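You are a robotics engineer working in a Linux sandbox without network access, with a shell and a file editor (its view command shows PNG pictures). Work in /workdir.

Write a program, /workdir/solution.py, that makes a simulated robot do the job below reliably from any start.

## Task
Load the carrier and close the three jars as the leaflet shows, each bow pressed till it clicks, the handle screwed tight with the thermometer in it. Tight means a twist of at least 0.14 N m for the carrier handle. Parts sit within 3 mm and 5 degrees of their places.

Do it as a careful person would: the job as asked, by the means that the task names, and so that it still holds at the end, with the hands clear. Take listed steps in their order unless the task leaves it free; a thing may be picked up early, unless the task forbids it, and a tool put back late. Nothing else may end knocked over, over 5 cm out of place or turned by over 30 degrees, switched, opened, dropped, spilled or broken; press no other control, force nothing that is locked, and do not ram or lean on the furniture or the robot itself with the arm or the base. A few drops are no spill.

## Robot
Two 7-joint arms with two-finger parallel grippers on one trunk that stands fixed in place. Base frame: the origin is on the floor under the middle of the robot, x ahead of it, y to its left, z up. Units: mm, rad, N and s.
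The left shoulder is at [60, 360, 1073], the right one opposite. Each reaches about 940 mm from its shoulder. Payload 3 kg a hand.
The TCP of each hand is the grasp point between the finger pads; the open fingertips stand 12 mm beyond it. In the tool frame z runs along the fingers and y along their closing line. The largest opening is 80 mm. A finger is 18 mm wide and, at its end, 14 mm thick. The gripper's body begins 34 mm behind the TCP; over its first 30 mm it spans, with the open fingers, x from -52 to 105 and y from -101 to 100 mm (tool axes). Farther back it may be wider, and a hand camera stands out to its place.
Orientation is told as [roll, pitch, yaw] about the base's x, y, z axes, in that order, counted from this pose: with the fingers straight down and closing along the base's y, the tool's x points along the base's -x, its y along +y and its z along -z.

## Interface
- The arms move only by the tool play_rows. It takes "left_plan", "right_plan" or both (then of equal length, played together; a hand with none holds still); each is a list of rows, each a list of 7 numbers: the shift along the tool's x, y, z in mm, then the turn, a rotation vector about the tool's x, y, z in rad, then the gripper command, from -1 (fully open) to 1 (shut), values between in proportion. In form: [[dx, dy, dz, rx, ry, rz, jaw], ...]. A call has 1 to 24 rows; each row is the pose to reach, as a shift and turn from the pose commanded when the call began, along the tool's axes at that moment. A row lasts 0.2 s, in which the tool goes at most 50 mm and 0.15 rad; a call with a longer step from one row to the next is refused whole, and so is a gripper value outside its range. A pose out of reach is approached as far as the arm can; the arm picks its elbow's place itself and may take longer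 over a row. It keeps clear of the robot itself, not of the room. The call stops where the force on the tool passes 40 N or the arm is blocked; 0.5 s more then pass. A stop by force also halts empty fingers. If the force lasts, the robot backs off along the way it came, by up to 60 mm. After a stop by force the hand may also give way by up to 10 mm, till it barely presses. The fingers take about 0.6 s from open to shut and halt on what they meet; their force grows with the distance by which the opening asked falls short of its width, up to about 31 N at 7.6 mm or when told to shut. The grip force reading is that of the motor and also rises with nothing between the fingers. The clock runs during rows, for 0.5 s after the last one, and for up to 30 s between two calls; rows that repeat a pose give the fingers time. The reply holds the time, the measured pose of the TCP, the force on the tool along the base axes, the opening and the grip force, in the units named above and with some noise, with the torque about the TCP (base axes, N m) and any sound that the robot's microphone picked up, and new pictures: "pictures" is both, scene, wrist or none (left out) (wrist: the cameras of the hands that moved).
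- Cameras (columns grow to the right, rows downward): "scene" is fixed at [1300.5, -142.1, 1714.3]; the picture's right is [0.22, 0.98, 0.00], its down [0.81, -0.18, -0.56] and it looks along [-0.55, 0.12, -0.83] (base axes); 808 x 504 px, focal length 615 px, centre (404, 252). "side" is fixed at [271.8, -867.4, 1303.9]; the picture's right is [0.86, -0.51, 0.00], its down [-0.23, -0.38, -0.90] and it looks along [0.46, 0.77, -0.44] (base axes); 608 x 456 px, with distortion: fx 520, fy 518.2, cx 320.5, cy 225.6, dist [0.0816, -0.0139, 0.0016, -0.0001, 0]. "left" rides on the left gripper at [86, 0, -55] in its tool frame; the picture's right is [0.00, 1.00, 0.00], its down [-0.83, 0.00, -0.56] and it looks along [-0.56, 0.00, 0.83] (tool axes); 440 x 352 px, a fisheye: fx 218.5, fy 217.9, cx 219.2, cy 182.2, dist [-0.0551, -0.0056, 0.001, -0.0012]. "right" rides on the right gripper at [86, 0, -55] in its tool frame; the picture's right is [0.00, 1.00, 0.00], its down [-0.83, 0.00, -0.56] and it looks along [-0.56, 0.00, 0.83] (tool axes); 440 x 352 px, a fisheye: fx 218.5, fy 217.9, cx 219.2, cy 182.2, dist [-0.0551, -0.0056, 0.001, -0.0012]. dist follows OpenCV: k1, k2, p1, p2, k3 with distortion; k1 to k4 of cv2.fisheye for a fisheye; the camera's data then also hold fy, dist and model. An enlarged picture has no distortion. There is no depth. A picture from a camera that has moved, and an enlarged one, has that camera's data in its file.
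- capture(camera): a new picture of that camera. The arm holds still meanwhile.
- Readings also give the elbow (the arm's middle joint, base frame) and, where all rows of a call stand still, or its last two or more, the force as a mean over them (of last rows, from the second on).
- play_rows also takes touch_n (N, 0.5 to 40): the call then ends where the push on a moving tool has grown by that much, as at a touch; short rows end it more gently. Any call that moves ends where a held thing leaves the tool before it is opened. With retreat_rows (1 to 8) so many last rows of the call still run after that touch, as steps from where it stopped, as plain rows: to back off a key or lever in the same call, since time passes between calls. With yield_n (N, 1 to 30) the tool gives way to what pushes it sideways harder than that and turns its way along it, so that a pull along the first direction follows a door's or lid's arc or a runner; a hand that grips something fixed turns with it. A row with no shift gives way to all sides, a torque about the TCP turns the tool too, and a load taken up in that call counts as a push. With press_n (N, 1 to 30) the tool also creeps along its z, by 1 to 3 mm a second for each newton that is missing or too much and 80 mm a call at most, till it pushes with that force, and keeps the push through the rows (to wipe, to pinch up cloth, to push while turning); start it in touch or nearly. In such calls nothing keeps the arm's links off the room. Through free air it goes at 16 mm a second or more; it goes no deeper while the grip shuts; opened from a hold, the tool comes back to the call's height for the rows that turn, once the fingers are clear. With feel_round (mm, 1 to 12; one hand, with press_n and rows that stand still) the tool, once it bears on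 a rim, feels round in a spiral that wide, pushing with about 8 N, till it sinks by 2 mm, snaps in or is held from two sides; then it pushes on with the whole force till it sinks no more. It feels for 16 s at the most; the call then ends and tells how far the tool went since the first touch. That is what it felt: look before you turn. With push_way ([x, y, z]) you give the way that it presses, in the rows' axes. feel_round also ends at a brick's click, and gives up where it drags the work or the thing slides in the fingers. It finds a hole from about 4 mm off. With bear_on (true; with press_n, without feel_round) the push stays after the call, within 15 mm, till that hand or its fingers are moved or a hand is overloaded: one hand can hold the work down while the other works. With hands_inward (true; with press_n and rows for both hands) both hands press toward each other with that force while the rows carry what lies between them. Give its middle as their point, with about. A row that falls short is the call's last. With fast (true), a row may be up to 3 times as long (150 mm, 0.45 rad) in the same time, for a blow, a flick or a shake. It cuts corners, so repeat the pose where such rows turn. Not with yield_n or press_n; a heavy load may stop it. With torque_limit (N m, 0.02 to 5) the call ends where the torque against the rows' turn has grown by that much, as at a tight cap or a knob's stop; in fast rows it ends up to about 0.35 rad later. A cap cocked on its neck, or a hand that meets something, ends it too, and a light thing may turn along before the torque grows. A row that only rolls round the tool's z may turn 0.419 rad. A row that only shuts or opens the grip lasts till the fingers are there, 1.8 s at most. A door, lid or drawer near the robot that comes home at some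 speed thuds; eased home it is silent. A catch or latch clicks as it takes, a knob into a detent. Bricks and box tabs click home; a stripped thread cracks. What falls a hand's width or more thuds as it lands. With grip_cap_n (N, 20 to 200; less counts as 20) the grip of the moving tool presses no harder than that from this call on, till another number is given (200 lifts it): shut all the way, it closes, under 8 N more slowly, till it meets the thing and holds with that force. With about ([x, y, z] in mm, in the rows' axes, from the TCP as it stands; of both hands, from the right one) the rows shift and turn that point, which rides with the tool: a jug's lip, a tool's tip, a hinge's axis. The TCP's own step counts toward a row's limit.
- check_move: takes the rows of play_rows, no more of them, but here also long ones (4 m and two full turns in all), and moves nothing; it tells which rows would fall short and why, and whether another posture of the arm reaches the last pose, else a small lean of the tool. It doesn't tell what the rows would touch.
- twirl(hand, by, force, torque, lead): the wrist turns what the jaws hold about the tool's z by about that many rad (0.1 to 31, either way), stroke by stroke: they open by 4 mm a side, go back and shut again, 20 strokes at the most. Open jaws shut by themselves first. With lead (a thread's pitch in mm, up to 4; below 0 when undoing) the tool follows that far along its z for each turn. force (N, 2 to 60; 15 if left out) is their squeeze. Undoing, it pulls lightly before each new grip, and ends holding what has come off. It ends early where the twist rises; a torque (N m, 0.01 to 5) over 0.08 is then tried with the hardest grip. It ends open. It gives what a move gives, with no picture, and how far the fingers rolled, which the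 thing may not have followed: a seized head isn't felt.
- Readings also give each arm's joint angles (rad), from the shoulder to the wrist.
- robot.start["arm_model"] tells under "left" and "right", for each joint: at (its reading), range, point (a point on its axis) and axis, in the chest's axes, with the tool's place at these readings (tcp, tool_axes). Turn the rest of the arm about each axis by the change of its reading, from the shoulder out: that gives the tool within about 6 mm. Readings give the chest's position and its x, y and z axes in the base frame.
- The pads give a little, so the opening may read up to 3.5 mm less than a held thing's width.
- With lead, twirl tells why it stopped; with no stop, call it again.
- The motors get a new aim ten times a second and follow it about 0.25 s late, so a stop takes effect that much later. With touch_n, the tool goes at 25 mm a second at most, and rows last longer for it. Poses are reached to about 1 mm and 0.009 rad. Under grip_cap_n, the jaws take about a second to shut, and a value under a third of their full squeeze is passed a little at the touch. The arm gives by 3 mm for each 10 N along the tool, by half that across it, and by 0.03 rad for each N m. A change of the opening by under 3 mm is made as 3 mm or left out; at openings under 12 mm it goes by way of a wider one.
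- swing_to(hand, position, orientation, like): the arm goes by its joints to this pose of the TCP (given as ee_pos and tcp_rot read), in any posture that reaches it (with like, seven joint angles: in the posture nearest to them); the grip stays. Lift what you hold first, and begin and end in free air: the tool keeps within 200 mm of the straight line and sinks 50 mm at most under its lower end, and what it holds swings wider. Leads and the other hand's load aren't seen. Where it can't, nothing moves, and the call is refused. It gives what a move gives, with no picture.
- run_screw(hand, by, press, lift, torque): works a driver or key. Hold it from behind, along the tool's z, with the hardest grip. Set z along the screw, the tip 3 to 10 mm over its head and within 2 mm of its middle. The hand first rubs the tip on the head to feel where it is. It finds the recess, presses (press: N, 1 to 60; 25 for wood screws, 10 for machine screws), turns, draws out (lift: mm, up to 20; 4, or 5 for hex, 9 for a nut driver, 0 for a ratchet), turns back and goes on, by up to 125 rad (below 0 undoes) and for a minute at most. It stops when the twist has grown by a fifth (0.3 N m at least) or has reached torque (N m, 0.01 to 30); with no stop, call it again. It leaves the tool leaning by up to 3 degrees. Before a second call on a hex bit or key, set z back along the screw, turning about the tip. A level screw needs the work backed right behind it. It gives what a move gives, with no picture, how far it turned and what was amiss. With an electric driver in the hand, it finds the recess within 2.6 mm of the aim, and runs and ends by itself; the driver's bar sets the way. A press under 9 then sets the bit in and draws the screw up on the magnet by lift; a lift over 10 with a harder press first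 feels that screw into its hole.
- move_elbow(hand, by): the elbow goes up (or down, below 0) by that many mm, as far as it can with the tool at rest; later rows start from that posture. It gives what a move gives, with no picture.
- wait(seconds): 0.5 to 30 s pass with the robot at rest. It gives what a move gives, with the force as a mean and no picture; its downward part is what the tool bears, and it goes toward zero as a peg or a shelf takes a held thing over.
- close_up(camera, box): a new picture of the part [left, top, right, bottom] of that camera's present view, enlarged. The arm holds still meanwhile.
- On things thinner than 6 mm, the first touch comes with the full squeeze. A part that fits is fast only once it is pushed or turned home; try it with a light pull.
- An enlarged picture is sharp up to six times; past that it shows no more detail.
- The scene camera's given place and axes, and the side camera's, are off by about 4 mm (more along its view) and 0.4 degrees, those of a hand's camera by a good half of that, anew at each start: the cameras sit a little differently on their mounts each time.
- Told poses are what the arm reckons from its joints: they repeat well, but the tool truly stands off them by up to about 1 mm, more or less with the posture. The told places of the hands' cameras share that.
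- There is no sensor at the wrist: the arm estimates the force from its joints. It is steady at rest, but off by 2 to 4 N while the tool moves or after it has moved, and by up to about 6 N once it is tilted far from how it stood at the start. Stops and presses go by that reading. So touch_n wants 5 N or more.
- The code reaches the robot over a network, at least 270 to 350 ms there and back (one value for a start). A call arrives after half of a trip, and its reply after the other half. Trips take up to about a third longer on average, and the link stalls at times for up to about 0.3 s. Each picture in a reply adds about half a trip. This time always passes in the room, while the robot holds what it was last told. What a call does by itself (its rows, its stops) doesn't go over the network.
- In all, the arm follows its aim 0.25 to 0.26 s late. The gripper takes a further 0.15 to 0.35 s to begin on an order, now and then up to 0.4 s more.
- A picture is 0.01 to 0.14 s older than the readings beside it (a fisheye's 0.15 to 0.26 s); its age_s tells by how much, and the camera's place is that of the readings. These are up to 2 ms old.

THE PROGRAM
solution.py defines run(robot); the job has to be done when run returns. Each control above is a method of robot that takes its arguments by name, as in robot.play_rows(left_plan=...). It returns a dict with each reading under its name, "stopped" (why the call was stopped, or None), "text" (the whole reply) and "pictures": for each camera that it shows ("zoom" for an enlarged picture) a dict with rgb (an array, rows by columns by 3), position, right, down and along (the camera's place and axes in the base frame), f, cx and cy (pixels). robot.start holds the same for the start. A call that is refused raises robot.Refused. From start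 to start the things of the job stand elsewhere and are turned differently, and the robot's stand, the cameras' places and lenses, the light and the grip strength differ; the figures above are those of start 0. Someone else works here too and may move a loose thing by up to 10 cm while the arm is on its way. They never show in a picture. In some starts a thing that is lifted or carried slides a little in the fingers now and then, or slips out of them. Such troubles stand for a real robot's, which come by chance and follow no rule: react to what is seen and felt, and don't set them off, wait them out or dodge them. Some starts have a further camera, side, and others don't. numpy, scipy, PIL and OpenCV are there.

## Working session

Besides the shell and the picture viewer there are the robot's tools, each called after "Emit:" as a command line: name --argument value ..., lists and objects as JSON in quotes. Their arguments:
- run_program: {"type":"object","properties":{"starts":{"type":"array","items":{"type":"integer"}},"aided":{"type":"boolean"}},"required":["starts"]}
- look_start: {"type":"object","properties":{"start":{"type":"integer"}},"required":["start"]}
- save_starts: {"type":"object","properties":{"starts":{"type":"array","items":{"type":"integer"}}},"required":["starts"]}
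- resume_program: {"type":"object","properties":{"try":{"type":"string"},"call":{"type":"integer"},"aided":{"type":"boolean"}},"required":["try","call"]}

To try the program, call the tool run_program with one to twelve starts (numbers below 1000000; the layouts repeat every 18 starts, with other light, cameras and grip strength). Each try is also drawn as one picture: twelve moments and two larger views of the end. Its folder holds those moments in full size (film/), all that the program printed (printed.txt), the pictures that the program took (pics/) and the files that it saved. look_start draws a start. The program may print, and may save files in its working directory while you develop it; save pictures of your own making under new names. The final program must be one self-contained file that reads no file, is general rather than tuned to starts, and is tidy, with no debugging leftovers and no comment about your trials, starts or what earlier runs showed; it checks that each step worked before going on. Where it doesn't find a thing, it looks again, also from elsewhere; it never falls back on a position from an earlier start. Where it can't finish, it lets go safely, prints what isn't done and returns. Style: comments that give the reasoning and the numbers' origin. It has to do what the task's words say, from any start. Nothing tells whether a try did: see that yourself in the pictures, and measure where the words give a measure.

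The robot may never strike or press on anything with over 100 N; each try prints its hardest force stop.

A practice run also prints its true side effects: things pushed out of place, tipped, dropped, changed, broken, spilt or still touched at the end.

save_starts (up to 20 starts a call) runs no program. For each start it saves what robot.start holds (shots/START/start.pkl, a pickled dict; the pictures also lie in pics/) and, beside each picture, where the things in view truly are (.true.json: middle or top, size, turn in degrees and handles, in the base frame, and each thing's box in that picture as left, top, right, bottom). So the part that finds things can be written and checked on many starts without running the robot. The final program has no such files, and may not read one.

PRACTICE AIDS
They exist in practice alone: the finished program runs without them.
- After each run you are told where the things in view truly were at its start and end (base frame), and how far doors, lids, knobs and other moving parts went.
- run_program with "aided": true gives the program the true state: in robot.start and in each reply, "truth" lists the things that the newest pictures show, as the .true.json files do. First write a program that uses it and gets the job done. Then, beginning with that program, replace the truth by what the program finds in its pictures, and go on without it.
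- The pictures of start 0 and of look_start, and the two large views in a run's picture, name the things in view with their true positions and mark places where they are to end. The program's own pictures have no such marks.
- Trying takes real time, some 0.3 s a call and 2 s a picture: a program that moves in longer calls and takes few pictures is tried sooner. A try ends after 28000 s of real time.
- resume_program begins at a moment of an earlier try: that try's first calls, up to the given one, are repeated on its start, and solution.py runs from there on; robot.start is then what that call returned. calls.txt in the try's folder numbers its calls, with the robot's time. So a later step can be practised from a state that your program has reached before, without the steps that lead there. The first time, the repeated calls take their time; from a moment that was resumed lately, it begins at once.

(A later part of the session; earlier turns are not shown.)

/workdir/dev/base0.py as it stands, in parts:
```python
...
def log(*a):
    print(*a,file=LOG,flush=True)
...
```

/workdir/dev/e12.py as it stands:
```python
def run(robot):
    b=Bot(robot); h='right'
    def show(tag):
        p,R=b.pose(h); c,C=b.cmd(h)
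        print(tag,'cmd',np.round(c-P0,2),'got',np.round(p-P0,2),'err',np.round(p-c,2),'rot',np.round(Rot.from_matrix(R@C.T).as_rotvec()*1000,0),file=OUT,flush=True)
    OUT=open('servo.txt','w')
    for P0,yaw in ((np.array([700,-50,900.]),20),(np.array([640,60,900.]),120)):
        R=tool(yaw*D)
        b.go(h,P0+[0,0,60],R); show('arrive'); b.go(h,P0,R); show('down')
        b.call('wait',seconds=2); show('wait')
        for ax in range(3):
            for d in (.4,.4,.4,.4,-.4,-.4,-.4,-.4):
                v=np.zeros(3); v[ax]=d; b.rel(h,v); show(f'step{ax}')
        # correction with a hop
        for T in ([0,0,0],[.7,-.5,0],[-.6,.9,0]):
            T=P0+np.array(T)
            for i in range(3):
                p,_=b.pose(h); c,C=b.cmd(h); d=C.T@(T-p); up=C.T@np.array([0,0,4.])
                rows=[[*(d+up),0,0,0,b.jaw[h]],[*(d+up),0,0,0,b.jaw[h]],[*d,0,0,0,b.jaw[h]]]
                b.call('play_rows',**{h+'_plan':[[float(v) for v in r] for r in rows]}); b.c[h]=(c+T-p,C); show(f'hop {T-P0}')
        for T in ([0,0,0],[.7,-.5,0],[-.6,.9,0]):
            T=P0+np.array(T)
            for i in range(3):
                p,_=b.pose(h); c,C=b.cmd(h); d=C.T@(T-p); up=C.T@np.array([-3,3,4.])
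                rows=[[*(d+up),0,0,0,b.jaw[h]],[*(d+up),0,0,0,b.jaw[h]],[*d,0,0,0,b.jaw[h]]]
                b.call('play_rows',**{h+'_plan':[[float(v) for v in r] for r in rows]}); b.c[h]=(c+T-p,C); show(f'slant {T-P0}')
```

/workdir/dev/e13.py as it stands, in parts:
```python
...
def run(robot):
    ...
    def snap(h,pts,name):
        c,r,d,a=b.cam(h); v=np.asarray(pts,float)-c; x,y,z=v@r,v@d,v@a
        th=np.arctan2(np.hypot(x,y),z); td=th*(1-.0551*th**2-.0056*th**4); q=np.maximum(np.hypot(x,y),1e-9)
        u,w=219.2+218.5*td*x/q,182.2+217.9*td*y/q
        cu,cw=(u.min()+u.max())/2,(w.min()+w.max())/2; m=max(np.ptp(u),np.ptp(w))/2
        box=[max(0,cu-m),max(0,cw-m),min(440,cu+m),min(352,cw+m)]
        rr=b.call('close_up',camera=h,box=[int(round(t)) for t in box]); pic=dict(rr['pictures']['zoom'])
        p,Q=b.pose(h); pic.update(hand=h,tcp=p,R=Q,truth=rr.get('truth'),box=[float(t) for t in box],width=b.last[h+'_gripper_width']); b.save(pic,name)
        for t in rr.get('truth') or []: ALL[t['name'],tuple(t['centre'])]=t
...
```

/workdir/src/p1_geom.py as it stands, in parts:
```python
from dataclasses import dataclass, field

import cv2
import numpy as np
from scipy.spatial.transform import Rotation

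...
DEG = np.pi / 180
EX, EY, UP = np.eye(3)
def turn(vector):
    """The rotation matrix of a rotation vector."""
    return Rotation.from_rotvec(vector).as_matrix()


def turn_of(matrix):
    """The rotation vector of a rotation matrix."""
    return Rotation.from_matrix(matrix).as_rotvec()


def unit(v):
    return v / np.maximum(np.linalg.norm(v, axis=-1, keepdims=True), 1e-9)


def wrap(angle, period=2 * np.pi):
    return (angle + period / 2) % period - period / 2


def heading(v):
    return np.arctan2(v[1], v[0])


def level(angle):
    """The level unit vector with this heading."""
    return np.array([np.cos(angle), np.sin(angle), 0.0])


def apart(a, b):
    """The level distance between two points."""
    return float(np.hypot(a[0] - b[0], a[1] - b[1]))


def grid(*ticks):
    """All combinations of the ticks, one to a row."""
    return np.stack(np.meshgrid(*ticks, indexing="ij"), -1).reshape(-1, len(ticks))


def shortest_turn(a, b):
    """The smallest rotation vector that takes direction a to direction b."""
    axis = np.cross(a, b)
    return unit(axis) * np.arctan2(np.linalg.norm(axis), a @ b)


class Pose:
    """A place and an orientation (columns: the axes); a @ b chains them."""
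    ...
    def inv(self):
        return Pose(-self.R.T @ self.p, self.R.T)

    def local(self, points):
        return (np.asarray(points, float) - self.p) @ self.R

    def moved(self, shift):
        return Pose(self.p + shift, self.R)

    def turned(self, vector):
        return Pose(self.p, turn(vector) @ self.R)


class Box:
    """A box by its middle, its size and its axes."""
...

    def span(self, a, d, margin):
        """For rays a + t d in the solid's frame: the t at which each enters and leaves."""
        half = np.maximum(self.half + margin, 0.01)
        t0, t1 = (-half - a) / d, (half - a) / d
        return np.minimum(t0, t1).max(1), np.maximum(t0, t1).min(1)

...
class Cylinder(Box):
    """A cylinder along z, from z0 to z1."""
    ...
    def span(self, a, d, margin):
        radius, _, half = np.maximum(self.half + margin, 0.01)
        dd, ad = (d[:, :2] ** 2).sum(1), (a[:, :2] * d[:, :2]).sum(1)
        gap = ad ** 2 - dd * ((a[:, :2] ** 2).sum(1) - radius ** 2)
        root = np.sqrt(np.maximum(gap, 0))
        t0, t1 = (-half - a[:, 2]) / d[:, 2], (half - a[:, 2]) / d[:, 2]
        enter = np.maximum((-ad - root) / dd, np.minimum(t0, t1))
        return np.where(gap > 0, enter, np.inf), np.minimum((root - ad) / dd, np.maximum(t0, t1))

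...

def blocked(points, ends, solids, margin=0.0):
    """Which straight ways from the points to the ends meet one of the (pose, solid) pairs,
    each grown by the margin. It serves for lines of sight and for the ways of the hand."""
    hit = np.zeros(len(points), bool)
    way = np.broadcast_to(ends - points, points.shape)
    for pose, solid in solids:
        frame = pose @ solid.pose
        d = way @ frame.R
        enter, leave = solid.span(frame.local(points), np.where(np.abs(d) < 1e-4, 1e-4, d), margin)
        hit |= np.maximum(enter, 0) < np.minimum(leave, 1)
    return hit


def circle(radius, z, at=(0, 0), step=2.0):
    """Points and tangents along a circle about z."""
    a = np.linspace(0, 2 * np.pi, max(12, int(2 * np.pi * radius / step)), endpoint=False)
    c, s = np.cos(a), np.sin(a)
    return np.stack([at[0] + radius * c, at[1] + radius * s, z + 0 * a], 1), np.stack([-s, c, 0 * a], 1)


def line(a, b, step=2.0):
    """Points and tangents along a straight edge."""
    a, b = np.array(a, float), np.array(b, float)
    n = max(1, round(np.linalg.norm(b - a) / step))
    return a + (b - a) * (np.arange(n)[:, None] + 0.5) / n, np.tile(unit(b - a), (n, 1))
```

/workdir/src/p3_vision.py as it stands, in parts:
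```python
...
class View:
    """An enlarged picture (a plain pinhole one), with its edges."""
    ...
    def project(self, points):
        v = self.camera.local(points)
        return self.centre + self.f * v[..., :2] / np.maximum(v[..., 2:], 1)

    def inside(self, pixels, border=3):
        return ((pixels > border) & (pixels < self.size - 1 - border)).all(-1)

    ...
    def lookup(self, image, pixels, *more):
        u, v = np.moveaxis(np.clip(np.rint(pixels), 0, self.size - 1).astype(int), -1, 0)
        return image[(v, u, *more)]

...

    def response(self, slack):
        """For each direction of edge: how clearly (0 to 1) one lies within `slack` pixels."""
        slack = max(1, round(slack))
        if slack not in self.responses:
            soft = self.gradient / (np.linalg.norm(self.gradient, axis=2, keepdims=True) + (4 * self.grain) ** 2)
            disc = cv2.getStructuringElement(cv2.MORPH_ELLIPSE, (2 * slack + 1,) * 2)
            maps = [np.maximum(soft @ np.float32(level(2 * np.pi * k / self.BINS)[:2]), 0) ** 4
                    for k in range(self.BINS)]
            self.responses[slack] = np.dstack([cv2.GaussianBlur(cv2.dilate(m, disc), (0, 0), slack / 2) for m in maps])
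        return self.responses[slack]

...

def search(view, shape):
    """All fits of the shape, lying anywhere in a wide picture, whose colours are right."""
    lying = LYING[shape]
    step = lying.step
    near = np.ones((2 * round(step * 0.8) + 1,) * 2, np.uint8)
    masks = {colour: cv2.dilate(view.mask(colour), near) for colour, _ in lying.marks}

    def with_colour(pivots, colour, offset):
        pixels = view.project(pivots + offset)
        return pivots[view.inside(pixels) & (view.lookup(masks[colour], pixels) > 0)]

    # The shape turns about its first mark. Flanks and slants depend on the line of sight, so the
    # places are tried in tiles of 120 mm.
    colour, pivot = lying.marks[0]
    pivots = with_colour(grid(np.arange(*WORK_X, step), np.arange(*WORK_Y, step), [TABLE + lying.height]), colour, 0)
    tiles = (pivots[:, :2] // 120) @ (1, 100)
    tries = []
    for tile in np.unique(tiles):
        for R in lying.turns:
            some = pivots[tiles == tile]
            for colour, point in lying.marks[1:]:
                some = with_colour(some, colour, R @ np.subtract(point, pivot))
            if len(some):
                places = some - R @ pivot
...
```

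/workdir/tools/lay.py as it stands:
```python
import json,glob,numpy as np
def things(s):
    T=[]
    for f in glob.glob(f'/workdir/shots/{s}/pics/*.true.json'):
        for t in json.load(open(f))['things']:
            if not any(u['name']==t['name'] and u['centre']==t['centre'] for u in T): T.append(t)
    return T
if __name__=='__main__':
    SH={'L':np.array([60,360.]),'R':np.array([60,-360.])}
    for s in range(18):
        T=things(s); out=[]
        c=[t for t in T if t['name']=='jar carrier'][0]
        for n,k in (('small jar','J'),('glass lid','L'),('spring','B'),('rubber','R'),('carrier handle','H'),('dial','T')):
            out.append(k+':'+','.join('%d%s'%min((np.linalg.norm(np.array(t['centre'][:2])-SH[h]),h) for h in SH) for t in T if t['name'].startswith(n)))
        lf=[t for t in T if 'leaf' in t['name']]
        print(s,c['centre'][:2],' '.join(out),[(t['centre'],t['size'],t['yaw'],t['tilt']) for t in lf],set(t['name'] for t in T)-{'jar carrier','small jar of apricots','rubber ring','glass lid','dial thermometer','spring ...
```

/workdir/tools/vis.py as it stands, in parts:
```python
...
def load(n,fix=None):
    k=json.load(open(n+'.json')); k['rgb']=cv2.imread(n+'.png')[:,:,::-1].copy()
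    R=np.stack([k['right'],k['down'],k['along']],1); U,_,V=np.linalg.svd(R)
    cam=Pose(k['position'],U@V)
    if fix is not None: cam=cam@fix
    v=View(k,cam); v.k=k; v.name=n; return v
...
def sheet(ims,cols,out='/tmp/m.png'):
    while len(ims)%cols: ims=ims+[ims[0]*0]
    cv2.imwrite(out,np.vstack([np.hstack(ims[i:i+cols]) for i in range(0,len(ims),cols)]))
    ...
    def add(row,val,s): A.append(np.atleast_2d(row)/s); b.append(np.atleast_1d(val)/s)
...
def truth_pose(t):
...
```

```bash
cd /workdir; python3 - <<'E'
import sys; sys.path.insert(0,'tools')
from lay import *
print([[t['yaw'] for t in things(s) if t['name']=='jar carrier'][0] for s in range(18)])
print([[t['yaw'] for t in things(s) if t['name']=='draining board'][0] for s in range(18)])
for n in('handle','meter'): print(n,[[(t['tilt'],t['centre'][2]) for t in things(s) if t['name'].endswith(n)][0] for s in range(18)])
E
cp -r src /tmp/src_backup_1
python3 - <<'E'
import re
p='/workdir/src/p1_geom.py'; s=open(p).read()
s=s.replace('''        radius, _, half = np.maximum(self.half + margin, 0.01)
''','''        radius, _, half = np.maximum(self.half + margin, 0.01).T
''')
s=s.replace('''    def span(self, a, d, margin):
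        """For rays a + t d in the solid's frame: the t at which each enters and leaves."""
''','''    def cross(self, pose, points, ways, margin):
        """For rays point + t way: the t at which each enters and leaves the solid, grown by the margin."""
        frame = pose @ self.pose
        d = ways @ frame.R
        return self.span(frame.local(points), np.where(np.abs(d) < 1e-4, 1e-4, d), margin)

    def span(self, a, d, margin):
''')
s=s.replace('''def blocked(points, ends, solids, margin=0.0):
    """Which straight ways from the points to the ends meet one of the (pose, solid) pairs,
    each grown by the margin. It serves for lines of sight and for the ways of the hand."""
    hit = np.zeros(len(points), bool)
    way = np.broadcast_to(ends - points, points.shape)
    for pose, solid in solids:
        frame = pose @ solid.pose
        d = way @ frame.R
        enter, leave = solid.span(frame.local(points), np.where(np.abs(d) < 1e-4, 1e-4, d), margin)
''','''def hidden(points, eye, screens, margin):
    """Which of the points lie behind one of the (pose, solid) pairs, each grown by the margin."""
    hit = np.zeros(len(points), bool)
    for pose, solid in screens:
        enter, leave = solid.cross(pose, points, eye - points, margin)
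''')
s=s.replace('''def shortest_turn(a, b):''','''def angle_between(R, S):
    """The angle of the turn from one orientation to another."""
    return np.arccos(np.clip(((R * S).sum() - 1) / 2, -1, 1))


def from_stretch(points, a, b):
    """The level distances of the points from the stretch a-b."""
    way, offsets = (b - a)[:2], points[:, :2] - a[:2]
    share = np.clip(offsets @ way / max(way @ way, 1e-9), 0, 1)
    return np.linalg.norm(offsets - share[:, None] * way, axis=1)


def shortest_turn(a, b):''')
s=s.replace('''    def turned(self, vector):''','''    def raised(self, height):
        return self.moved(height * UP)

    def turned(self, vector):''')
s=s.replace("from scipy.spatial.transform import Rotation","from scipy.spatial import cKDTree\nfrom scipy.spatial.transform import Rotation")
open(p,'w').write(s)
p='/workdir/src/p3_vision.py'; s=open(p).read()
s=s.replace('blocked(','hidden(')
s=s.replace('''def search(view, shape):
    """All fits of the shape, lying anywhere in a wide picture, whose colours are right."""
    lying = LYING[shape]
''','''def search(view, shape, lying, taken):
    """All fits of the shape, lying anywhere in a wide picture, whose colours are right.
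    `taken` masks the parts of the picture that known things account for."""
''')
s=s.replace('''    tiles = (pivots''','''    pivots = pivots[view.lookup(taken, view.project(pivots)) == 0]
    tiles = (pivots''')
s=s.replace('''    def response(self, slack):''','''    def cover(self, outlines):
        """A mask of the convex hulls of these sets of points."""
        mask = np.zeros(self.rgb.shape[:2], np.uint8)
        for points in outlines:
            pixels = np.clip(self.project(points), -5000, 5000).astype(np.int32)
            cv2.fillConvexPoly(mask, cv2.convexHull(pixels), 1)
        return cv2.dilate(mask, np.ones((5, 5), np.uint8))

    def response(self, slack):''')
open(p,'w').write(s)
E
cat > src/p2_shapes.py <<'E'

# ---------------------------------------------------------------- the parts
# All sizes (mm) are measured in enlarged pictures. A part's frame is that of its place in the
# finished job: z points up and the origin is the point that it rests on.

TABLE = 740.5
WORK_X, WORK_Y = (500, 1010), (-700, 700)       # the part of the table that the arms reach


@dataclass(eq=False)
class Shape:
    name: str
    count: int                                  # how many of them there are
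    symmetry: int                               # it looks the same at so many turns about z; 24 stands for round
    solids: list                                # what a hand must keep clear of
    edges: list = field(default_factory=list)   # what shows in a picture wherever it is seen from
    walls: list = field(default_factory=list)   # (radius, z0, z1) of round walls that show two flanks
    opaque: list = None                         # what hides its edges; the solids, unless it is glass or hollow

    def __post_init__(self):
        if self.opaque is None:
            self.opaque = self.solids
        self.spins = [Pose(R=R) for R in round_turns(self.symmetry, np.eye(3))]
        self.skins = [solid.skin(6) for solid in self.solids]
        self.skin = np.vstack(self.skins)
        self.middle = (self.skin.min(0) + self.skin.max(0)) / 2
        self.radius = np.linalg.norm(self.skin - self.middle, axis=1).max()


def round_turns(count, *rests, period=360):
    return [turn(UP * period * DEG * k / count) @ R for R in rests for k in range(count)]


def rectangle(x0, x1, y, z, step):
    corners = [(x0, -y, z), (x1, -y, z), (x1, y, z), (x0, y, z)]
    return [line(corners[i - 1], corners[i], step) for i in range(4)]


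def bow_shape():
    """A strip 12 wide and 1.2 thick: feet with hooks, legs, shoulders, and a hump in the middle."""
    half = [(31.33, -24.3), (29.56, -22.6), (30.78, -20.4), (30.74, -0.96), (28.35, 1.18),
            (11.06, 0), (7.58, 2.85), (7.57, 11.84), (5.15, 14.35)]
    path = np.array([(x, 0, z) for x, z in half] + [(-x, 0, z) for x, z in half[::-1]])
    strip, edges = [], [line(end - 6 * EY, end + 6 * EY, 1.5) for end in path[[0, -1]]]
    for a, b in zip(path, path[1:]):
        along = unit(b - a)
        out = np.cross(along, EY)
        strip.append(Box((a + b) / 2, (np.linalg.norm(b - a), 12, 1.2), np.column_stack([along, EY, out])))
        edges += [line(a + shift, b + shift, 1.5) for shift in grid([-6, 6], [-0.6, 0.6]) @ (EY, out)]
    return Shape("bow", 3, 2, [Box((0, 0, -11.4), (64, 12, 26.4)), Box((0, 0, 8), (16.4, 12, 14))], edges, opaque=strip)


CUPS = [56 * level(a * DEG) for a in (90, 210, 330)]
PLATE = 92
CARRIER = Shape(
    "carrier", 1, 3,
    [Cylinder(PLATE, 0, 5), Cylinder(12, 5, 13), Cylinder(4, 13, 23)] + [Cylinder(32.5, 5, 20, c) for c in CUPS],
    [circle(PLATE, 5, step=3), circle(12, 13)] + [circle(r, 20, c, 4) for c in CUPS for r in (30.5, 32.5)])
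JAR = Shape(
    "jar", 3, 24, [Cylinder(29, 0, 67), Cylinder(22, 67, 76)],
    [circle(19.45, 73, step=1), circle(26, 60), circle(29.2, 67, step=4)], [(26, 20, 60)],
    [Cylinder(26, 3, 60), Cylinder(22.7, 60, 63), Cylinder(19.4, 60, 73)])
RING = Shape(
    "ring", 3, 24, [Cylinder(29, 0, 3)], [circle(r, z) for r in (23.05, 29) for z in (0, 3)],
    opaque=[Box(R @ (26, 0, 1.5), (5.6, 10, 3), R) for R in round_turns(16, np.eye(3))])
LID = Shape(
    "lid", 3, 24, [Cylinder(28.7, 0, 13)],
    [circle(28.7, 6.1), circle(27, 12.2), circle(16.5, 12), circle(19.6, 12), circle(23.2, 6, step=4),
     circle(28.7, 0, step=4)], opaque=[])
BOW = bow_shape()
HANDLE = Shape(
    "handle", 1, 24, [Cylinder(12, 0, 12), Cylinder(8, 12, 104), Cylinder(15.6, 105, 129)],
    [circle(12, 0), circle(12, 12), circle(15.6, 105.5), circle(15.6, 128), circle(5.3, 130)],
    [(12, 0, 12), (7.8, 12, 104), (15.6, 106, 128)])
THERMOMETER = Shape(
    "thermometer", 1, 24, [Cylinder(2.7, 2, 70), Cylinder(21, 71.5, 82)],
    [circle(21, 72), circle(21, 82), line((-1, 0, 0), (1, 0, 0))], [(2.7, 4, 70), (21, 72, 82)])
BOARD = Shape(
    "board", 1, 1, [Box((0, 0, 4), (220, 280, 8)), Cylinder(12, 8, 50, (60, 60)), Cylinder(3.5, 8, 21, (60, -60))]
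    + [Box((x, 0, 12.5), (6, 260, 9)) for x in (-73, -37)],
    rectangle(-110, 110, 140, 8, 6) + rectangle(-76, -70, 130, 17, 12) + rectangle(-40, -34, 130, 17, 12)
    + [circle(12, 50, (60, 60))])
# An A3 sheet that leans back by 27 degrees from its foot; x points away from the reader.
LEAFLET = Shape("leaflet", 1, 1, [Box(turn(EY * 27 * DEG) @ (30, 0, 149), (60, 430, 298), turn(EY * 27 * DEG))])

# Colours as ranges of log(red / green), log(blue / green) and log(green), each less the table's.
# Wet fruit can glare white, so its range takes in steel.
COLOURS = {
    "table": ((-0.08, -0.08, -9), (0.05, 0.06, 9)),
    "fruit": ((0.14, -9, -0.9), (9, 0.2, 9)),
    "rubber": ((0.6, -9, -9), (9, 0.1, 9)),
    "glass": ((0.02, 0.02, 0.1), (0.3, 0.3, 9)),
    "steel": ((0.04, -0.04, -9), (0.36, 0.3, 9)),
    "black": ((0.05, 0.03, -9), (0.4, 0.4, -0.12)),
    "wood": ((0.26, -0.35, -9), (0.6, -0.03, 9)),
}


@dataclass
class Lying:
    """How a loose part may lie, for the search."""
    marks: list         # (colour, point of the part)
    height: float       # of the first mark over the table
    turns: list
    loose: tuple        # how far a pose of the search may be off, as for refine
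    match: float        # the least share of its outline that has to show
    step: float = 3.0


def on_side(rise):
    """Lying with its y up and its top end raised by so many degrees."""
    return turn(EX * (90 - rise) * DEG)


def ring_of(colour, radius, z):
    return [(colour, radius * level(a) + z * UP) for a in np.arange(5) * 0.4 * np.pi]


# The parts that are easiest to tell come first; what they cover is left out of the later searches.
LYING = {
    CARRIER: Lying([("steel", (0, 0, 5))] + ring_of("steel", 70, 5), 5, round_turns(24, np.eye(3), period=120),
                   (5, 5, 3, 0, 0, 5), 0.6),
    BOARD: Lying([("wood", (0, 0, 8)), ("wood", (-95, 90, 8)), ("wood", (-95, -90, 8))], 8, round_turns(120, np.eye(3)),
                 (5, 5, 3, 0, 0, 3), 0.6, 6.0),
    RING: Lying(ring_of("rubber", 26, 3), 16, [np.eye(3)], (5, 5, 8, 0, 0, 0), 0.8),
    JAR: Lying([("fruit", (0, 0, 73))] + ring_of("fruit", 14, 73), 73, [np.eye(3)], (5, 5, 3, 0, 0, 0), 0.55),
    HANDLE: Lying([("black", (0, 0, 117))] + [("steel", (0, 0, z)) for z in (90, 50, 8)], 19,
                  round_turns(120, on_side(2)), (5, 5, 5, 4, 4, 0), 0.5),
    LID: Lying([("glass", (0, 0, 9))] + ring_of("glass", 22, 9), 9, [np.eye(3)], (5, 5, 3, 0, 0, 0), 0.45),
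    BOW: Lying([("steel", p) for p in ((0, 6, 14.3), (30.8, 6, -18), (-30.8, 6, -18), (20, 6, 0.6), (-20, 6, 0.6))], 12,
               round_turns(60, on_side(0)), (5, 3, 5, 0, 5, 0), 0.48),
    THERMOMETER: Lying([("steel", (0, 0, z)) for z in (50, 77, 30, 8)], 19,
                       round_turns(72, on_side(0), on_side(15)), (5, 5, 5, 6, 6, 0), 0.5),
}
E
cat > src/p4_world.py <<'E'

# ---------------------------------------------------------------- what is known of the table


class Trouble(Exception):
    """A step didn't go as it should."""


class Thing:
    """A part. Its pose is kept relative to what bears it: a hand, another part, or (None) the table."""

    def __init__(self, shape, pose):
        self.shape, self.base, self.offset = shape, None, pose

    def put(self, pose, base):
        self.base, self.offset = base, base.pose.inv() @ pose if base else pose

    @property
    def pose(self):
        return self.base.pose @ self.offset if self.base else self.offset

    @property
    def middle(self):
        return self.pose(self.shape.middle)

    @property
    def skin(self):
        return self.pose(self.shape.skin)


class World:
    def __init__(self):
        self.things = []
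        self.top = None         # the outline of the table top
        self.mirages = []       # (shape, place) where a wide picture showed what a close one didn't

    def all(self, shape):
        return [thing for thing in self.things if thing.shape is shape]

    def missing(self):
        return [shape for shape in LYING if len(self.all(shape)) < shape.count]

    def screens(self, but):
        return [(thing.pose, solid) for thing in self.things if thing is not but for solid in thing.shape.solids]

    def room(self, points, margins, skip=(), floor=0.0):
        """How far the points can sink before one meets a thing, or the height `floor` over the table.
        Each point keeps its margin sideways. Below 0, they have to rise by that much."""
        room = points[:, 2].min() - TABLE - floor
        for thing in self.things:
            near = np.hypot(*(points - thing.middle)[:, :2].T) < thing.shape.radius + 1.5 * margins
            if thing not in skip and near.any():
                for solid in thing.shape.solids:
                    enter, leave = solid.cross(thing.pose, points[near], -UP[None], margins[near, None])
                    room = np.min(enter + margins[near], where=enter < leave, initial=room)
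        return room

    def inland(self, places):
        """How far each place lies inside the edge of the table."""
        return np.array([cv2.pointPolygonTest(self.top, (x, y), True) for x, y in places[:, :2].tolist()])

    def find_furniture(self, views):
        """The table top by its colour, and the leaflet by where it hides the far part of that."""
        xs, ys = np.arange(400.0, 1090, 5), np.arange(-800.0, 801, 10)
        points = grid(ys, xs, [TABLE])[:, (1, 0, 2)]
        seen, green = np.zeros((2, len(points)), bool)
        for view in views:
            pixels = view.project(points)
            seen |= view.inside(pixels)
            green |= view.inside(pixels) & (view.lookup(view.mask("table"), pixels) > 0)
        seen, green = seen.reshape(len(ys), -1), green.reshape(len(ys), -1)
        green = cv2.morphologyEx(green.astype(np.uint8), cv2.MORPH_OPEN, np.ones((2, 3), np.uint8)) > 0
        self.top = cv2.convexHull(points[green.ravel(), :2].astype(np.float32))
        # Where the green ends early, it ends at the sheet's foot or at one of its sides. The foot
        # is the line through most of those ends.
        ends = np.array([(xs[row][-1], y) for y, row, shown in zip(ys, green, seen[:, -1])
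                         if shown and row.any() and not row[-4:].any()]).reshape(-1, 2)
        lines = [(np.abs((ends - end) @ level(a)[:2]) < 5, a) for end in ends for a in np.arange(-40, 41) * DEG]
        on_foot, angle = max(lines, key=lambda line: line[0].sum(), default=(np.zeros(0), 0))
        if on_foot.sum() >= 15 and not self.all(LEAFLET):
            foot = ends[on_foot]
            self.things.append(Thing(LEAFLET, Pose((*(foot[0] + foot[-1]) / 2, TABLE), turn(angle * UP))))

    def find_parts(self, views):
        """Search wide pictures for the parts that are missing."""
        for shape in self.missing():
            known = [thing.pose(skin) for thing in self.things if thing.shape is not BOARD for skin in thing.shape.skins]
            fits = [fit for view in views for fit in search(view, shape, LYING[shape], view.cover(known))]
            for fit in sorted(fits, key=lambda fit: -fit.match):
                thing = Thing(shape, fit.pose)
                # Two parts of a kind can't lie nearer than 30 mm.
                others = [other.middle for other in self.all(shape)] + [p for s, p in self.mirages if s is shape]
                if (fit.match >= LYING[shape].match and len(self.all(shape)) < shape.count
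                        and all(apart(thing.middle, other) > 30 for other in others)):
                    self.things.append(thing)
E
cat > /tmp/t20.py <<'E'
exec(open('/workdir/tools/vis.py').read())
import time
ims=[]
for s in range(4):
    d=f'/workdir/runs/016_start{s}'; T=[truth_pose(t) for t in json.load(open(d+'/all.json'))]
    V=[load(f[:-4]) for f in sorted(glob.glob(d+'/sur_*.png'))]
    t0=time.time(); w=World(); w.find_furniture(V); w.find_parts(V)
    print(s,'%.1f'%(time.time()-t0),[q.name for q in w.missing()],[(t.shape.name[:3],round(min([np.linalg.norm(t.middle-g(q.middle)) for q,g in T if q is t.shape],default=-1))) for t in w.things],w.things[0].pose.p,turn_of(w.things[0].pose.R)/DEG,w.top.reshape(-1,2).min(0),w.top.reshape(-1,2).max(0))
    for v in (V[1],V[5]):
        im=v.k['rgb'][:,:,::-1].copy(); m=v.cover([t.pose(k) for t in w.things if t.shape is not BOARD for k in t.shape.skins])
        cv2.drawContours(im,cv2.findContours(m,cv2.RETR_LIST,1)[0],-1,(255,0,0)); ims.append(im)
sheet(ims,4)
E
python3 /tmp/t20.py
```

```text
[-88.0, -167.0, -89.0, 90.0, -97.0, -13.0, 92.0, -87.0, -87.0, 73.0, 167.0, -90.0, -149.0, -87.0, 7.0, 177.0, 11.0, -89.0]
0 16.5 [] [('lea', -1), ('car', 3), ('boa', 5), ('rin', 4), ('rin', 3), ('rin', 3), ('jar', 2), ('jar', 3), ('jar', 1), ('han', 4), ('lid', 4), ('lid', 3), ('lid', 3), ('bow', 3), ('bow', 3), ('bow', 2), ('the', 7)] [962.5 -95.  740.5] [ 0.  0. -1.] [ 520. -700.] [1085.  650.]
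1 16.6 [] [('lea', -1), ('car', 3), ('boa', 7), ('rin', 5), ('rin', 5), ('rin', 5), ('jar', 3), ('jar', 2), ('jar', 5), ('han', 5), ('lid', 3), ('lid', 3), ('lid', 2), ('bow', 3), ('bow', 3), ('bow', 4), ('the', 10)] [955.   45.  740.5] [ 0.  0. -1.] [ 520. -630.] [1085.  730.]
2 24.6 [] [('lea', -1), ('car', 3), ('boa', 2), ('rin', 2), ('rin', 2), ('rin', 3), ('jar', 3), ('jar', 4), ('jar', 3), ('han', 2), ('lid', 4), ('lid', 6), ('lid', 4), ('bow', 3), ('bow', 2), ('bow', 4), ('the', 2)] [947.5 -80.  740.5] [ 0.  0. 13.] [ 525. -700.] [1085.  600.]
3 17.9 [] [('lea', -1), ('car', 7), ('boa', 1), ('rin', 1), ('rin', 1), ('rin', 1), ('jar', 8), ('jar', 7), ('jar', 2), ('han', 2), ('lid', 6), ('lid', 8), ('lid', 7), ('bow', 5), ('bow', 2), ('bow', 2), ('the', 7)] [927.5   5.  740.5] [ 0.  0. -4.] [ 525. -630.] [1085.  720.]Traceback (most recent call last):
  File "<stdin>", line 4, in <module>
IndexError: list index out of range
```

View /tmp/m.png

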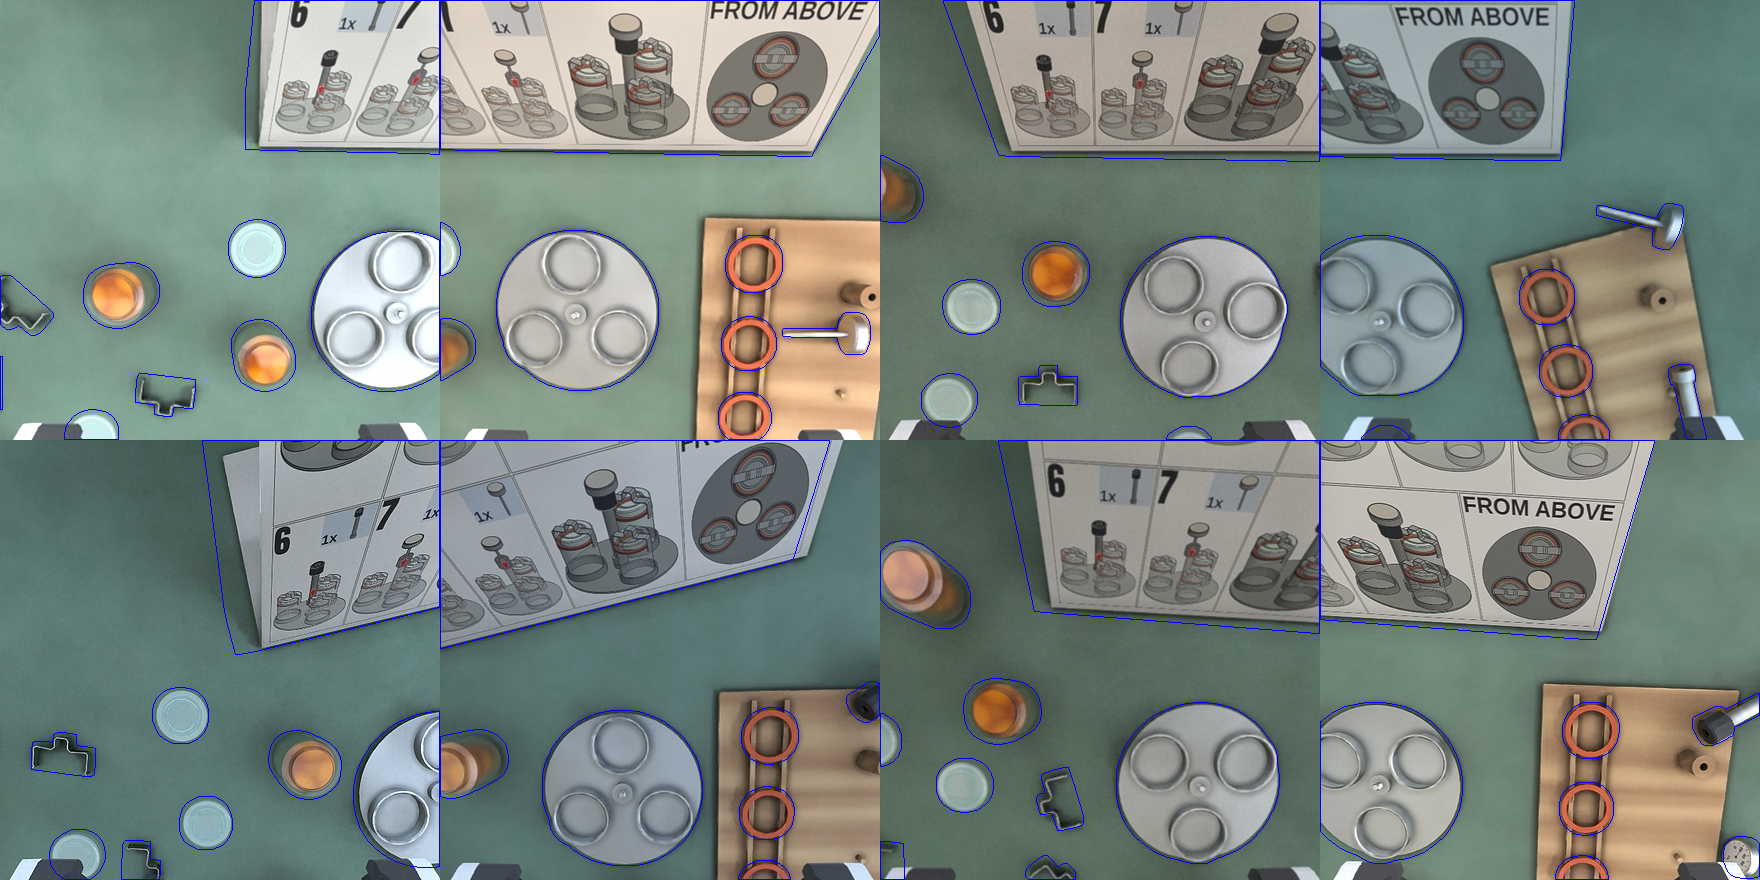

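```bash
cd /workdir; python3 - <<'E'
p='/workdir/src/p2_shapes.py'; s=open(p).read()
s=s.replace('''# An A3 sheet that leans back by 27 degrees from its foot; x points away from the reader.
''','''# An A3 sheet that leans back by 27 degrees, with 30 mm to spare at each side; x points away from the reader.
''').replace('(60, 430, 298)','(60, 480, 298)')
open(p,'w').write(s)
E
cat > src/p5_arm.py <<'E'

# ---------------------------------------------------------------- the arms

DOWN = np.diag([-1.0, 1.0, -1.0])       # the tool's axes at roll, pitch and yaw 0
CAMERA = Pose((86, 0, -55), np.column_stack([EY, unit(np.array([-0.826, 0, -0.564])), unit(np.array([-0.564, 0, 0.826]))]))
PALM = [Box((0, 0, -67), (64, 204, 66)), Box((-42, 0, -67), (20, 60, 66))]
CAMERA_BOX = Box((68, 0, -56), (74, 50, 40))
BODY_POINTS = np.vstack([solid.skin(16) for solid in PALM + [CAMERA_BOX]])
# From the arm's model: the wrist's centre lies 207 mm up the tool and 88 mm towards the shoulder,
# and the stretched arm puts it 719 mm from there. 12 mm are kept in hand.
WRIST_BACK, WRIST_ASIDE, STRETCH = 207, 88, 707
# Hand and load travel this high over the table, which clears a jar (76) that someone has moved.
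TRAVEL_FLOOR = 78
TRAVEL_GAP = 10


def fingers(opening):
    return [solid for side in (-1, 1) for solid in (
        Box((0, side * (opening / 2 + 7), -3), (18, 14, 30)), Box((0, side * (opening / 2 + 14), -24), (22, 26, 24)))]


@lru_cache(maxsize=None)
def finger_points(opening):
    return np.vstack([solid.skin(7) for solid in fingers(opening)])


def lean_of(pose):
    """The angle between the fingers and straight down."""
    return np.arccos(np.clip(-pose.R[2, 2], -1, 1))


class Link:
    """The robot, with its latest readings."""

    def __init__(self, robot):
        self.robot, self.readings = robot, dict(robot.start)

    def call(self, name, **arguments):
        try:
            reply = getattr(self.robot, name)(**arguments)
        except self.robot.Refused as refusal:
            raise Trouble(f"{name} was refused: {refusal}") from None
        self.readings.update(reply)
        return reply


class Arm:
    def __init__(self, link, world, name):
        self.link, self.world, self.name = link, world, name
        self.side = 1 if name == "left" else -1
        self.shoulder = np.add(link.readings["chest position"], link.readings["arm_model"][name]["point"][0])
        self.home = Pose((400, 450 * self.side, 1000), turn(-self.side * np.pi / 2 * UP) @ DOWN)
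        self.aim = self.pose        # the pose that the robot was last told to hold; rows count from it
        self.opening = 80           # as last told; 0 while it grips
        self.lens = Pose()          # where the camera truly is, seen from its told place
        self.load = self.grasp = None

    def reading(self, name):
        return self.link.readings[f"{self.name}_{name}"]

    @property
    def pose(self):
        return Pose(self.reading("ee_pos"), Rotation.from_euler("xyz", self.reading("tcp_rot")).as_matrix() @ DOWN)

    # -- what the arm can do

    def wrist(self, pose):
        """The wrist's centre, and the direction from the tool's axis to it."""
        z = pose.R[:, 2]
        on_axis = pose.p - WRIST_BACK * z
        inward = self.shoulder - on_axis
        aside = unit(inward - z * (inward @ z))
        return on_axis + WRIST_ASIDE * aside, aside

    def twist(self, pose):
        """How far the last joint stands from the middle of its range, which lies 45 degrees off."""
        x, y, _ = self.wrist(pose)[1] @ pose.R
        return wrap(np.arctan2(y, x) + self.side * 45 * DEG)

    def reaches(self, pose):
        """The last joint has 164 degrees either way, of which 150 are used."""
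        return np.linalg.norm(self.wrist(pose)[0] - self.shoulder) < STRETCH and abs(self.twist(pose)) < 150 * DEG

    def hull(self, pose, opening, margin):
        """Points on the outside of hand, wrist and forearm, and the margin that each needs sideways.
        Wrist and forearm are about 120 mm thick: points 60 mm under their axis stand for them."""
        wrist = self.wrist(pose)[0]
        axis = [pose((0, 0, -130)), pose((0, 0, -WRIST_BACK)), wrist, wrist + 100 * unit(self.shoulder - wrist)]
        groups = [(pose(finger_points(opening)), margin), (pose(BODY_POINTS), margin + 6), (axis - 60 * UP, margin + 60)]
        return np.vstack([points for points, _ in groups]), np.concatenate([np.full(len(p), m, float) for p, m in groups])

    def room(self, pose, opening, margin, skip=()):
        return self.world.room(*self.hull(pose, opening, margin), skip)

    def travel_height(self, poses, opening):
        """The least height of the TCP at which hand and load clear all things at each of these poses."""
        groups = []
        for pose in poses:
            flat = pose.raised(-pose.p[2])
            groups.append(self.hull(flat, opening, 16))
            if self.load:
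                skin = (flat @ self.load.offset)(self.load.shape.skin[::3])
                groups.append((skin, np.full(len(skin), 16.0)))
        points, margins = (np.concatenate(x) for x in zip(*groups))
        return TRAVEL_GAP - self.world.room(points, margins, [self.load], TRAVEL_FLOOR)

    def span(self):
        """The gap between the fingers, whether they are open or grip."""
        return self.opening or round(self.reading("gripper_width"))

    # -- moving

    def split(self, pose):
        """The orientation as a yaw, counted so that a sweep stays in the last joint's range, and a lean."""
        lean = shortest_turn(-UP, pose.R[:, 2])
        yawed = turn(-lean) @ pose.R @ DOWN
        middle = heading(pose.p - self.shoulder) - self.side * 45 * DEG
        return middle + wrap(heading(yawed[:, 0]) - middle), lean @ yawed

    def way(self, a, b, step):
        """Poses from a (left out) to b, a row apart. What is gripped upright stays so all along."""
        (yaw_a, lean_a), (yaw_b, lean_b) = self.split(a), self.split(b)
        turning = abs(yaw_b - yaw_a) + np.linalg.norm(lean_b - lean_a)
        count = int(np.ceil(max(np.linalg.norm(b.p - a.p) / step, turning / 0.13, 1)))
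        return [Pose(a.p + t * (b.p - a.p), turn((yaw_a + t * (yaw_b - yaw_a)) * UP) @ turn(lean_a + t * (lean_b - lean_a)) @ DOWN)
                for t in np.arange(1, count + 1) / count]

    def follow(self, poses, **stops):
        """Play the poses as rows. Tells whether one of the stops that were asked for ended them."""
        for first in range(0, len(poses), 20):      # 20 rows turn by less than half a turn
            rows = [[*self.aim.local(pose.p).tolist(), *turn_of(self.aim.R.T @ pose.R).tolist(), 1 - self.opening / 40]
                    for pose in poses[first:first + 20]]
            reply = self.link.call("play_rows", **{f"{self.name}_plan": rows}, **stops)
            self.aim = poses[first + len(rows) - 1]
            short = np.linalg.norm(self.pose.p - self.aim.p) > 12 or angle_between(self.pose.R, self.aim.R) > 0.1
            if reply["stopped"] or short or "press_n" in stops:
                self.aim = self.pose
            if self.load and not self.holds():
                raise Trouble(f"the {self.load.shape.name} slipped from the {self.name} hand")
            if reply["stopped"] and stops and "passed its limit" not in reply["stopped"]:
                return True
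            if reply["stopped"] or short and not stops:
                raise Trouble(reply["stopped"] or f"the {self.name} arm fell short")
        return False

    def glide(self, *corners):
        """Go through free air. Each corner is played twice, so that the arm doesn't cut it."""
        poses = []
        for a, b in zip((self.aim, *corners), corners):
            if np.linalg.norm(b.p - a.p) > 0.05 or angle_between(a.R, b.R) > 0.002:
                poses += poses[-1:] + self.way(a, b, 25 if self.load else 40)
        if poses:
            self.follow(poses)
            # After a stop the aim is known from one reading only, and the servo leaves that about
            # 0.5 mm off. So each free move corrects the aim by a part of what it misses.
            miss = self.pose.p - self.aim.p
            share = 0.3 if np.linalg.norm(miss) < 2 else 1.0
            self.aim = self.aim.moved(share * miss).turned(share * turn_of(self.pose.R @ self.aim.R.T))

    def settle(self, goal):
        """Glide to the goal, and again till the reading lies within 0.5 mm of it."""
        for _ in range(4):
            self.glide(goal)
            if np.linalg.norm(self.pose.p - goal.p) < 0.5:
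                break

    def travel(self, goal):
        """Go up, across, and down as near to the goal as is safe without feeling the way."""
        height = self.travel_height([self.aim] + self.way(self.aim, goal, 25), self.span())
        lowest = self.travel_height([goal], self.span())
        self.glide(*(pose.raised(max(0, z - pose.p[2])) for pose, z in ((self.aim, height), (goal, height), (goal, lowest))))

    def feel(self, goal, force, step):
        """Go to the goal unless something is touched on the way; tells whether it was.
        The stop comes 0.25 s late, so the step sets how hard the touch gets."""
        return self.follow(self.way(self.aim, goal, step), touch_n=force)

    def withdraw(self):
        """Draw the open fingers back along their length."""
        self.glide(self.aim @ Pose((0, 0, -60)))

    def park(self):
        if np.linalg.norm(self.aim.p - self.home.p) > 5:
            self.travel(self.home)

    # -- the gripper

    def open(self, opening):
        if opening != self.opening:
            self.opening = opening
            self.follow([self.aim])

    def grip(self, thing, grasp):
        """Shut the fingers, and take the thing as the load if their gap is its width."""
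        self.open(0)
        if abs(self.reading("gripper_width") - grasp.width) > 3.5:
            self.open(grasp.opening)
            raise Trouble(f"the {self.name} hand missed the {thing.shape.name}")
        self.load, self.grasp = thing, grasp
        thing.put(thing.pose, self)
        thing.offset = thing.offset.moved(-thing.offset(grasp.spot)[1] * EY)      # the pads centre it

    def holds(self):
        left = "left the tool" in (self.link.readings["stopped"] or "")
        return not left and self.reading("gripper_width") > self.grasp.width - 3.5

    def release(self, base=None, opening=None):
        thing, self.load = self.load, None
        if thing.base is self:
            thing.put(thing.pose, base)
        self.open(opening or self.grasp.opening)

    # -- the camera

    def screens(self, own_camera):
        return [(self.pose, solid) for solid in fingers(self.span()) + PALM + ([] if own_camera else [CAMERA_BOX])]

    def snap(self, box):
        picture = self.link.call("close_up", camera=self.name, box=box)["pictures"]["zoom"]
        axes = Rotation.from_matrix(np.column_stack([picture[k] for k in ("right", "down", "along")])).as_matrix()
        # The enlarged picture looks its own way; the correction belongs to the camera itself.
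        told = Pose(picture["position"], self.pose.R @ CAMERA.R)
        view = View(picture, told @ self.lens @ Pose(R=told.R.T @ axes))
        view.mount = told @ self.lens
        return view

    def look(self, points):
        """An enlarged picture of the square of the fisheye (f 218.5, k1 -0.055, 440 x 352) that shows the points."""
        v = (self.pose @ CAMERA).local(points)
        angle = np.arctan2(np.linalg.norm(v[:, :2], axis=1), v[:, 2])[:, None]
        pixels = np.clip((219, 182) + 218.5 * angle * (1 - 0.055 * angle ** 2) * unit(v[:, :2]), (70, 30), (370, 330))
        half = max(np.ptp(pixels, axis=0).max() / 2, 37)        # 74 px are enlarged six times
        middle = np.clip((pixels.min(0) + pixels.max(0)) / 2, half, np.array((440, 352)) - half)
        return self.snap(np.rint([*(middle - half), *(middle + half)]).astype(int).tolist())
E
python3 - <<'E'
p='/workdir/src/p1_geom.py'; s=open(p).read()
s=s.replace("from dataclasses import dataclass, field\n","from dataclasses import dataclass, field\nfrom functools import lru_cache\n")
open(p,'w').write(s)
E
python3 - <<'E'
exec(open('/workdir/tools/vis.py').read())
for n in ('sur_l0','car_l0','car_l2','car_r1'):
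    k=json.load(open(f'/workdir/runs/016_start0/{n}.json')); R=np.array(k['R']); print(n,k.get('box'),k['f'],k['cx'],k['cy'],np.array(k['along'])@R,np.array(k['right'])@R)
E
```

```text
sur_l0 None 352.7 220.4 319.9 [-0.56  0.    0.83] [0. 1. 0.]
car_l0 [139.85508691293853, 99.45574214202526, 322.9045951148445, 282.5052503439312] 433.1 185.4 194.9 [-0.56  0.    0.83] [ 0.  1. -0.]
car_l2 [140.0486167196886, 91.24305023857218, 307.23225813282073, 258.42669165170435] 499.9 206.9 242.9 [-0.56 -0.    0.83] [0. 1. 0.]
car_r1 [119.14823819453606, 87.28660852254738, 303.267925731126, 271.40629605913733] 437.7 242.7 228.9 [-0.56 -0.    0.83] [-0.  1.  0.]
```

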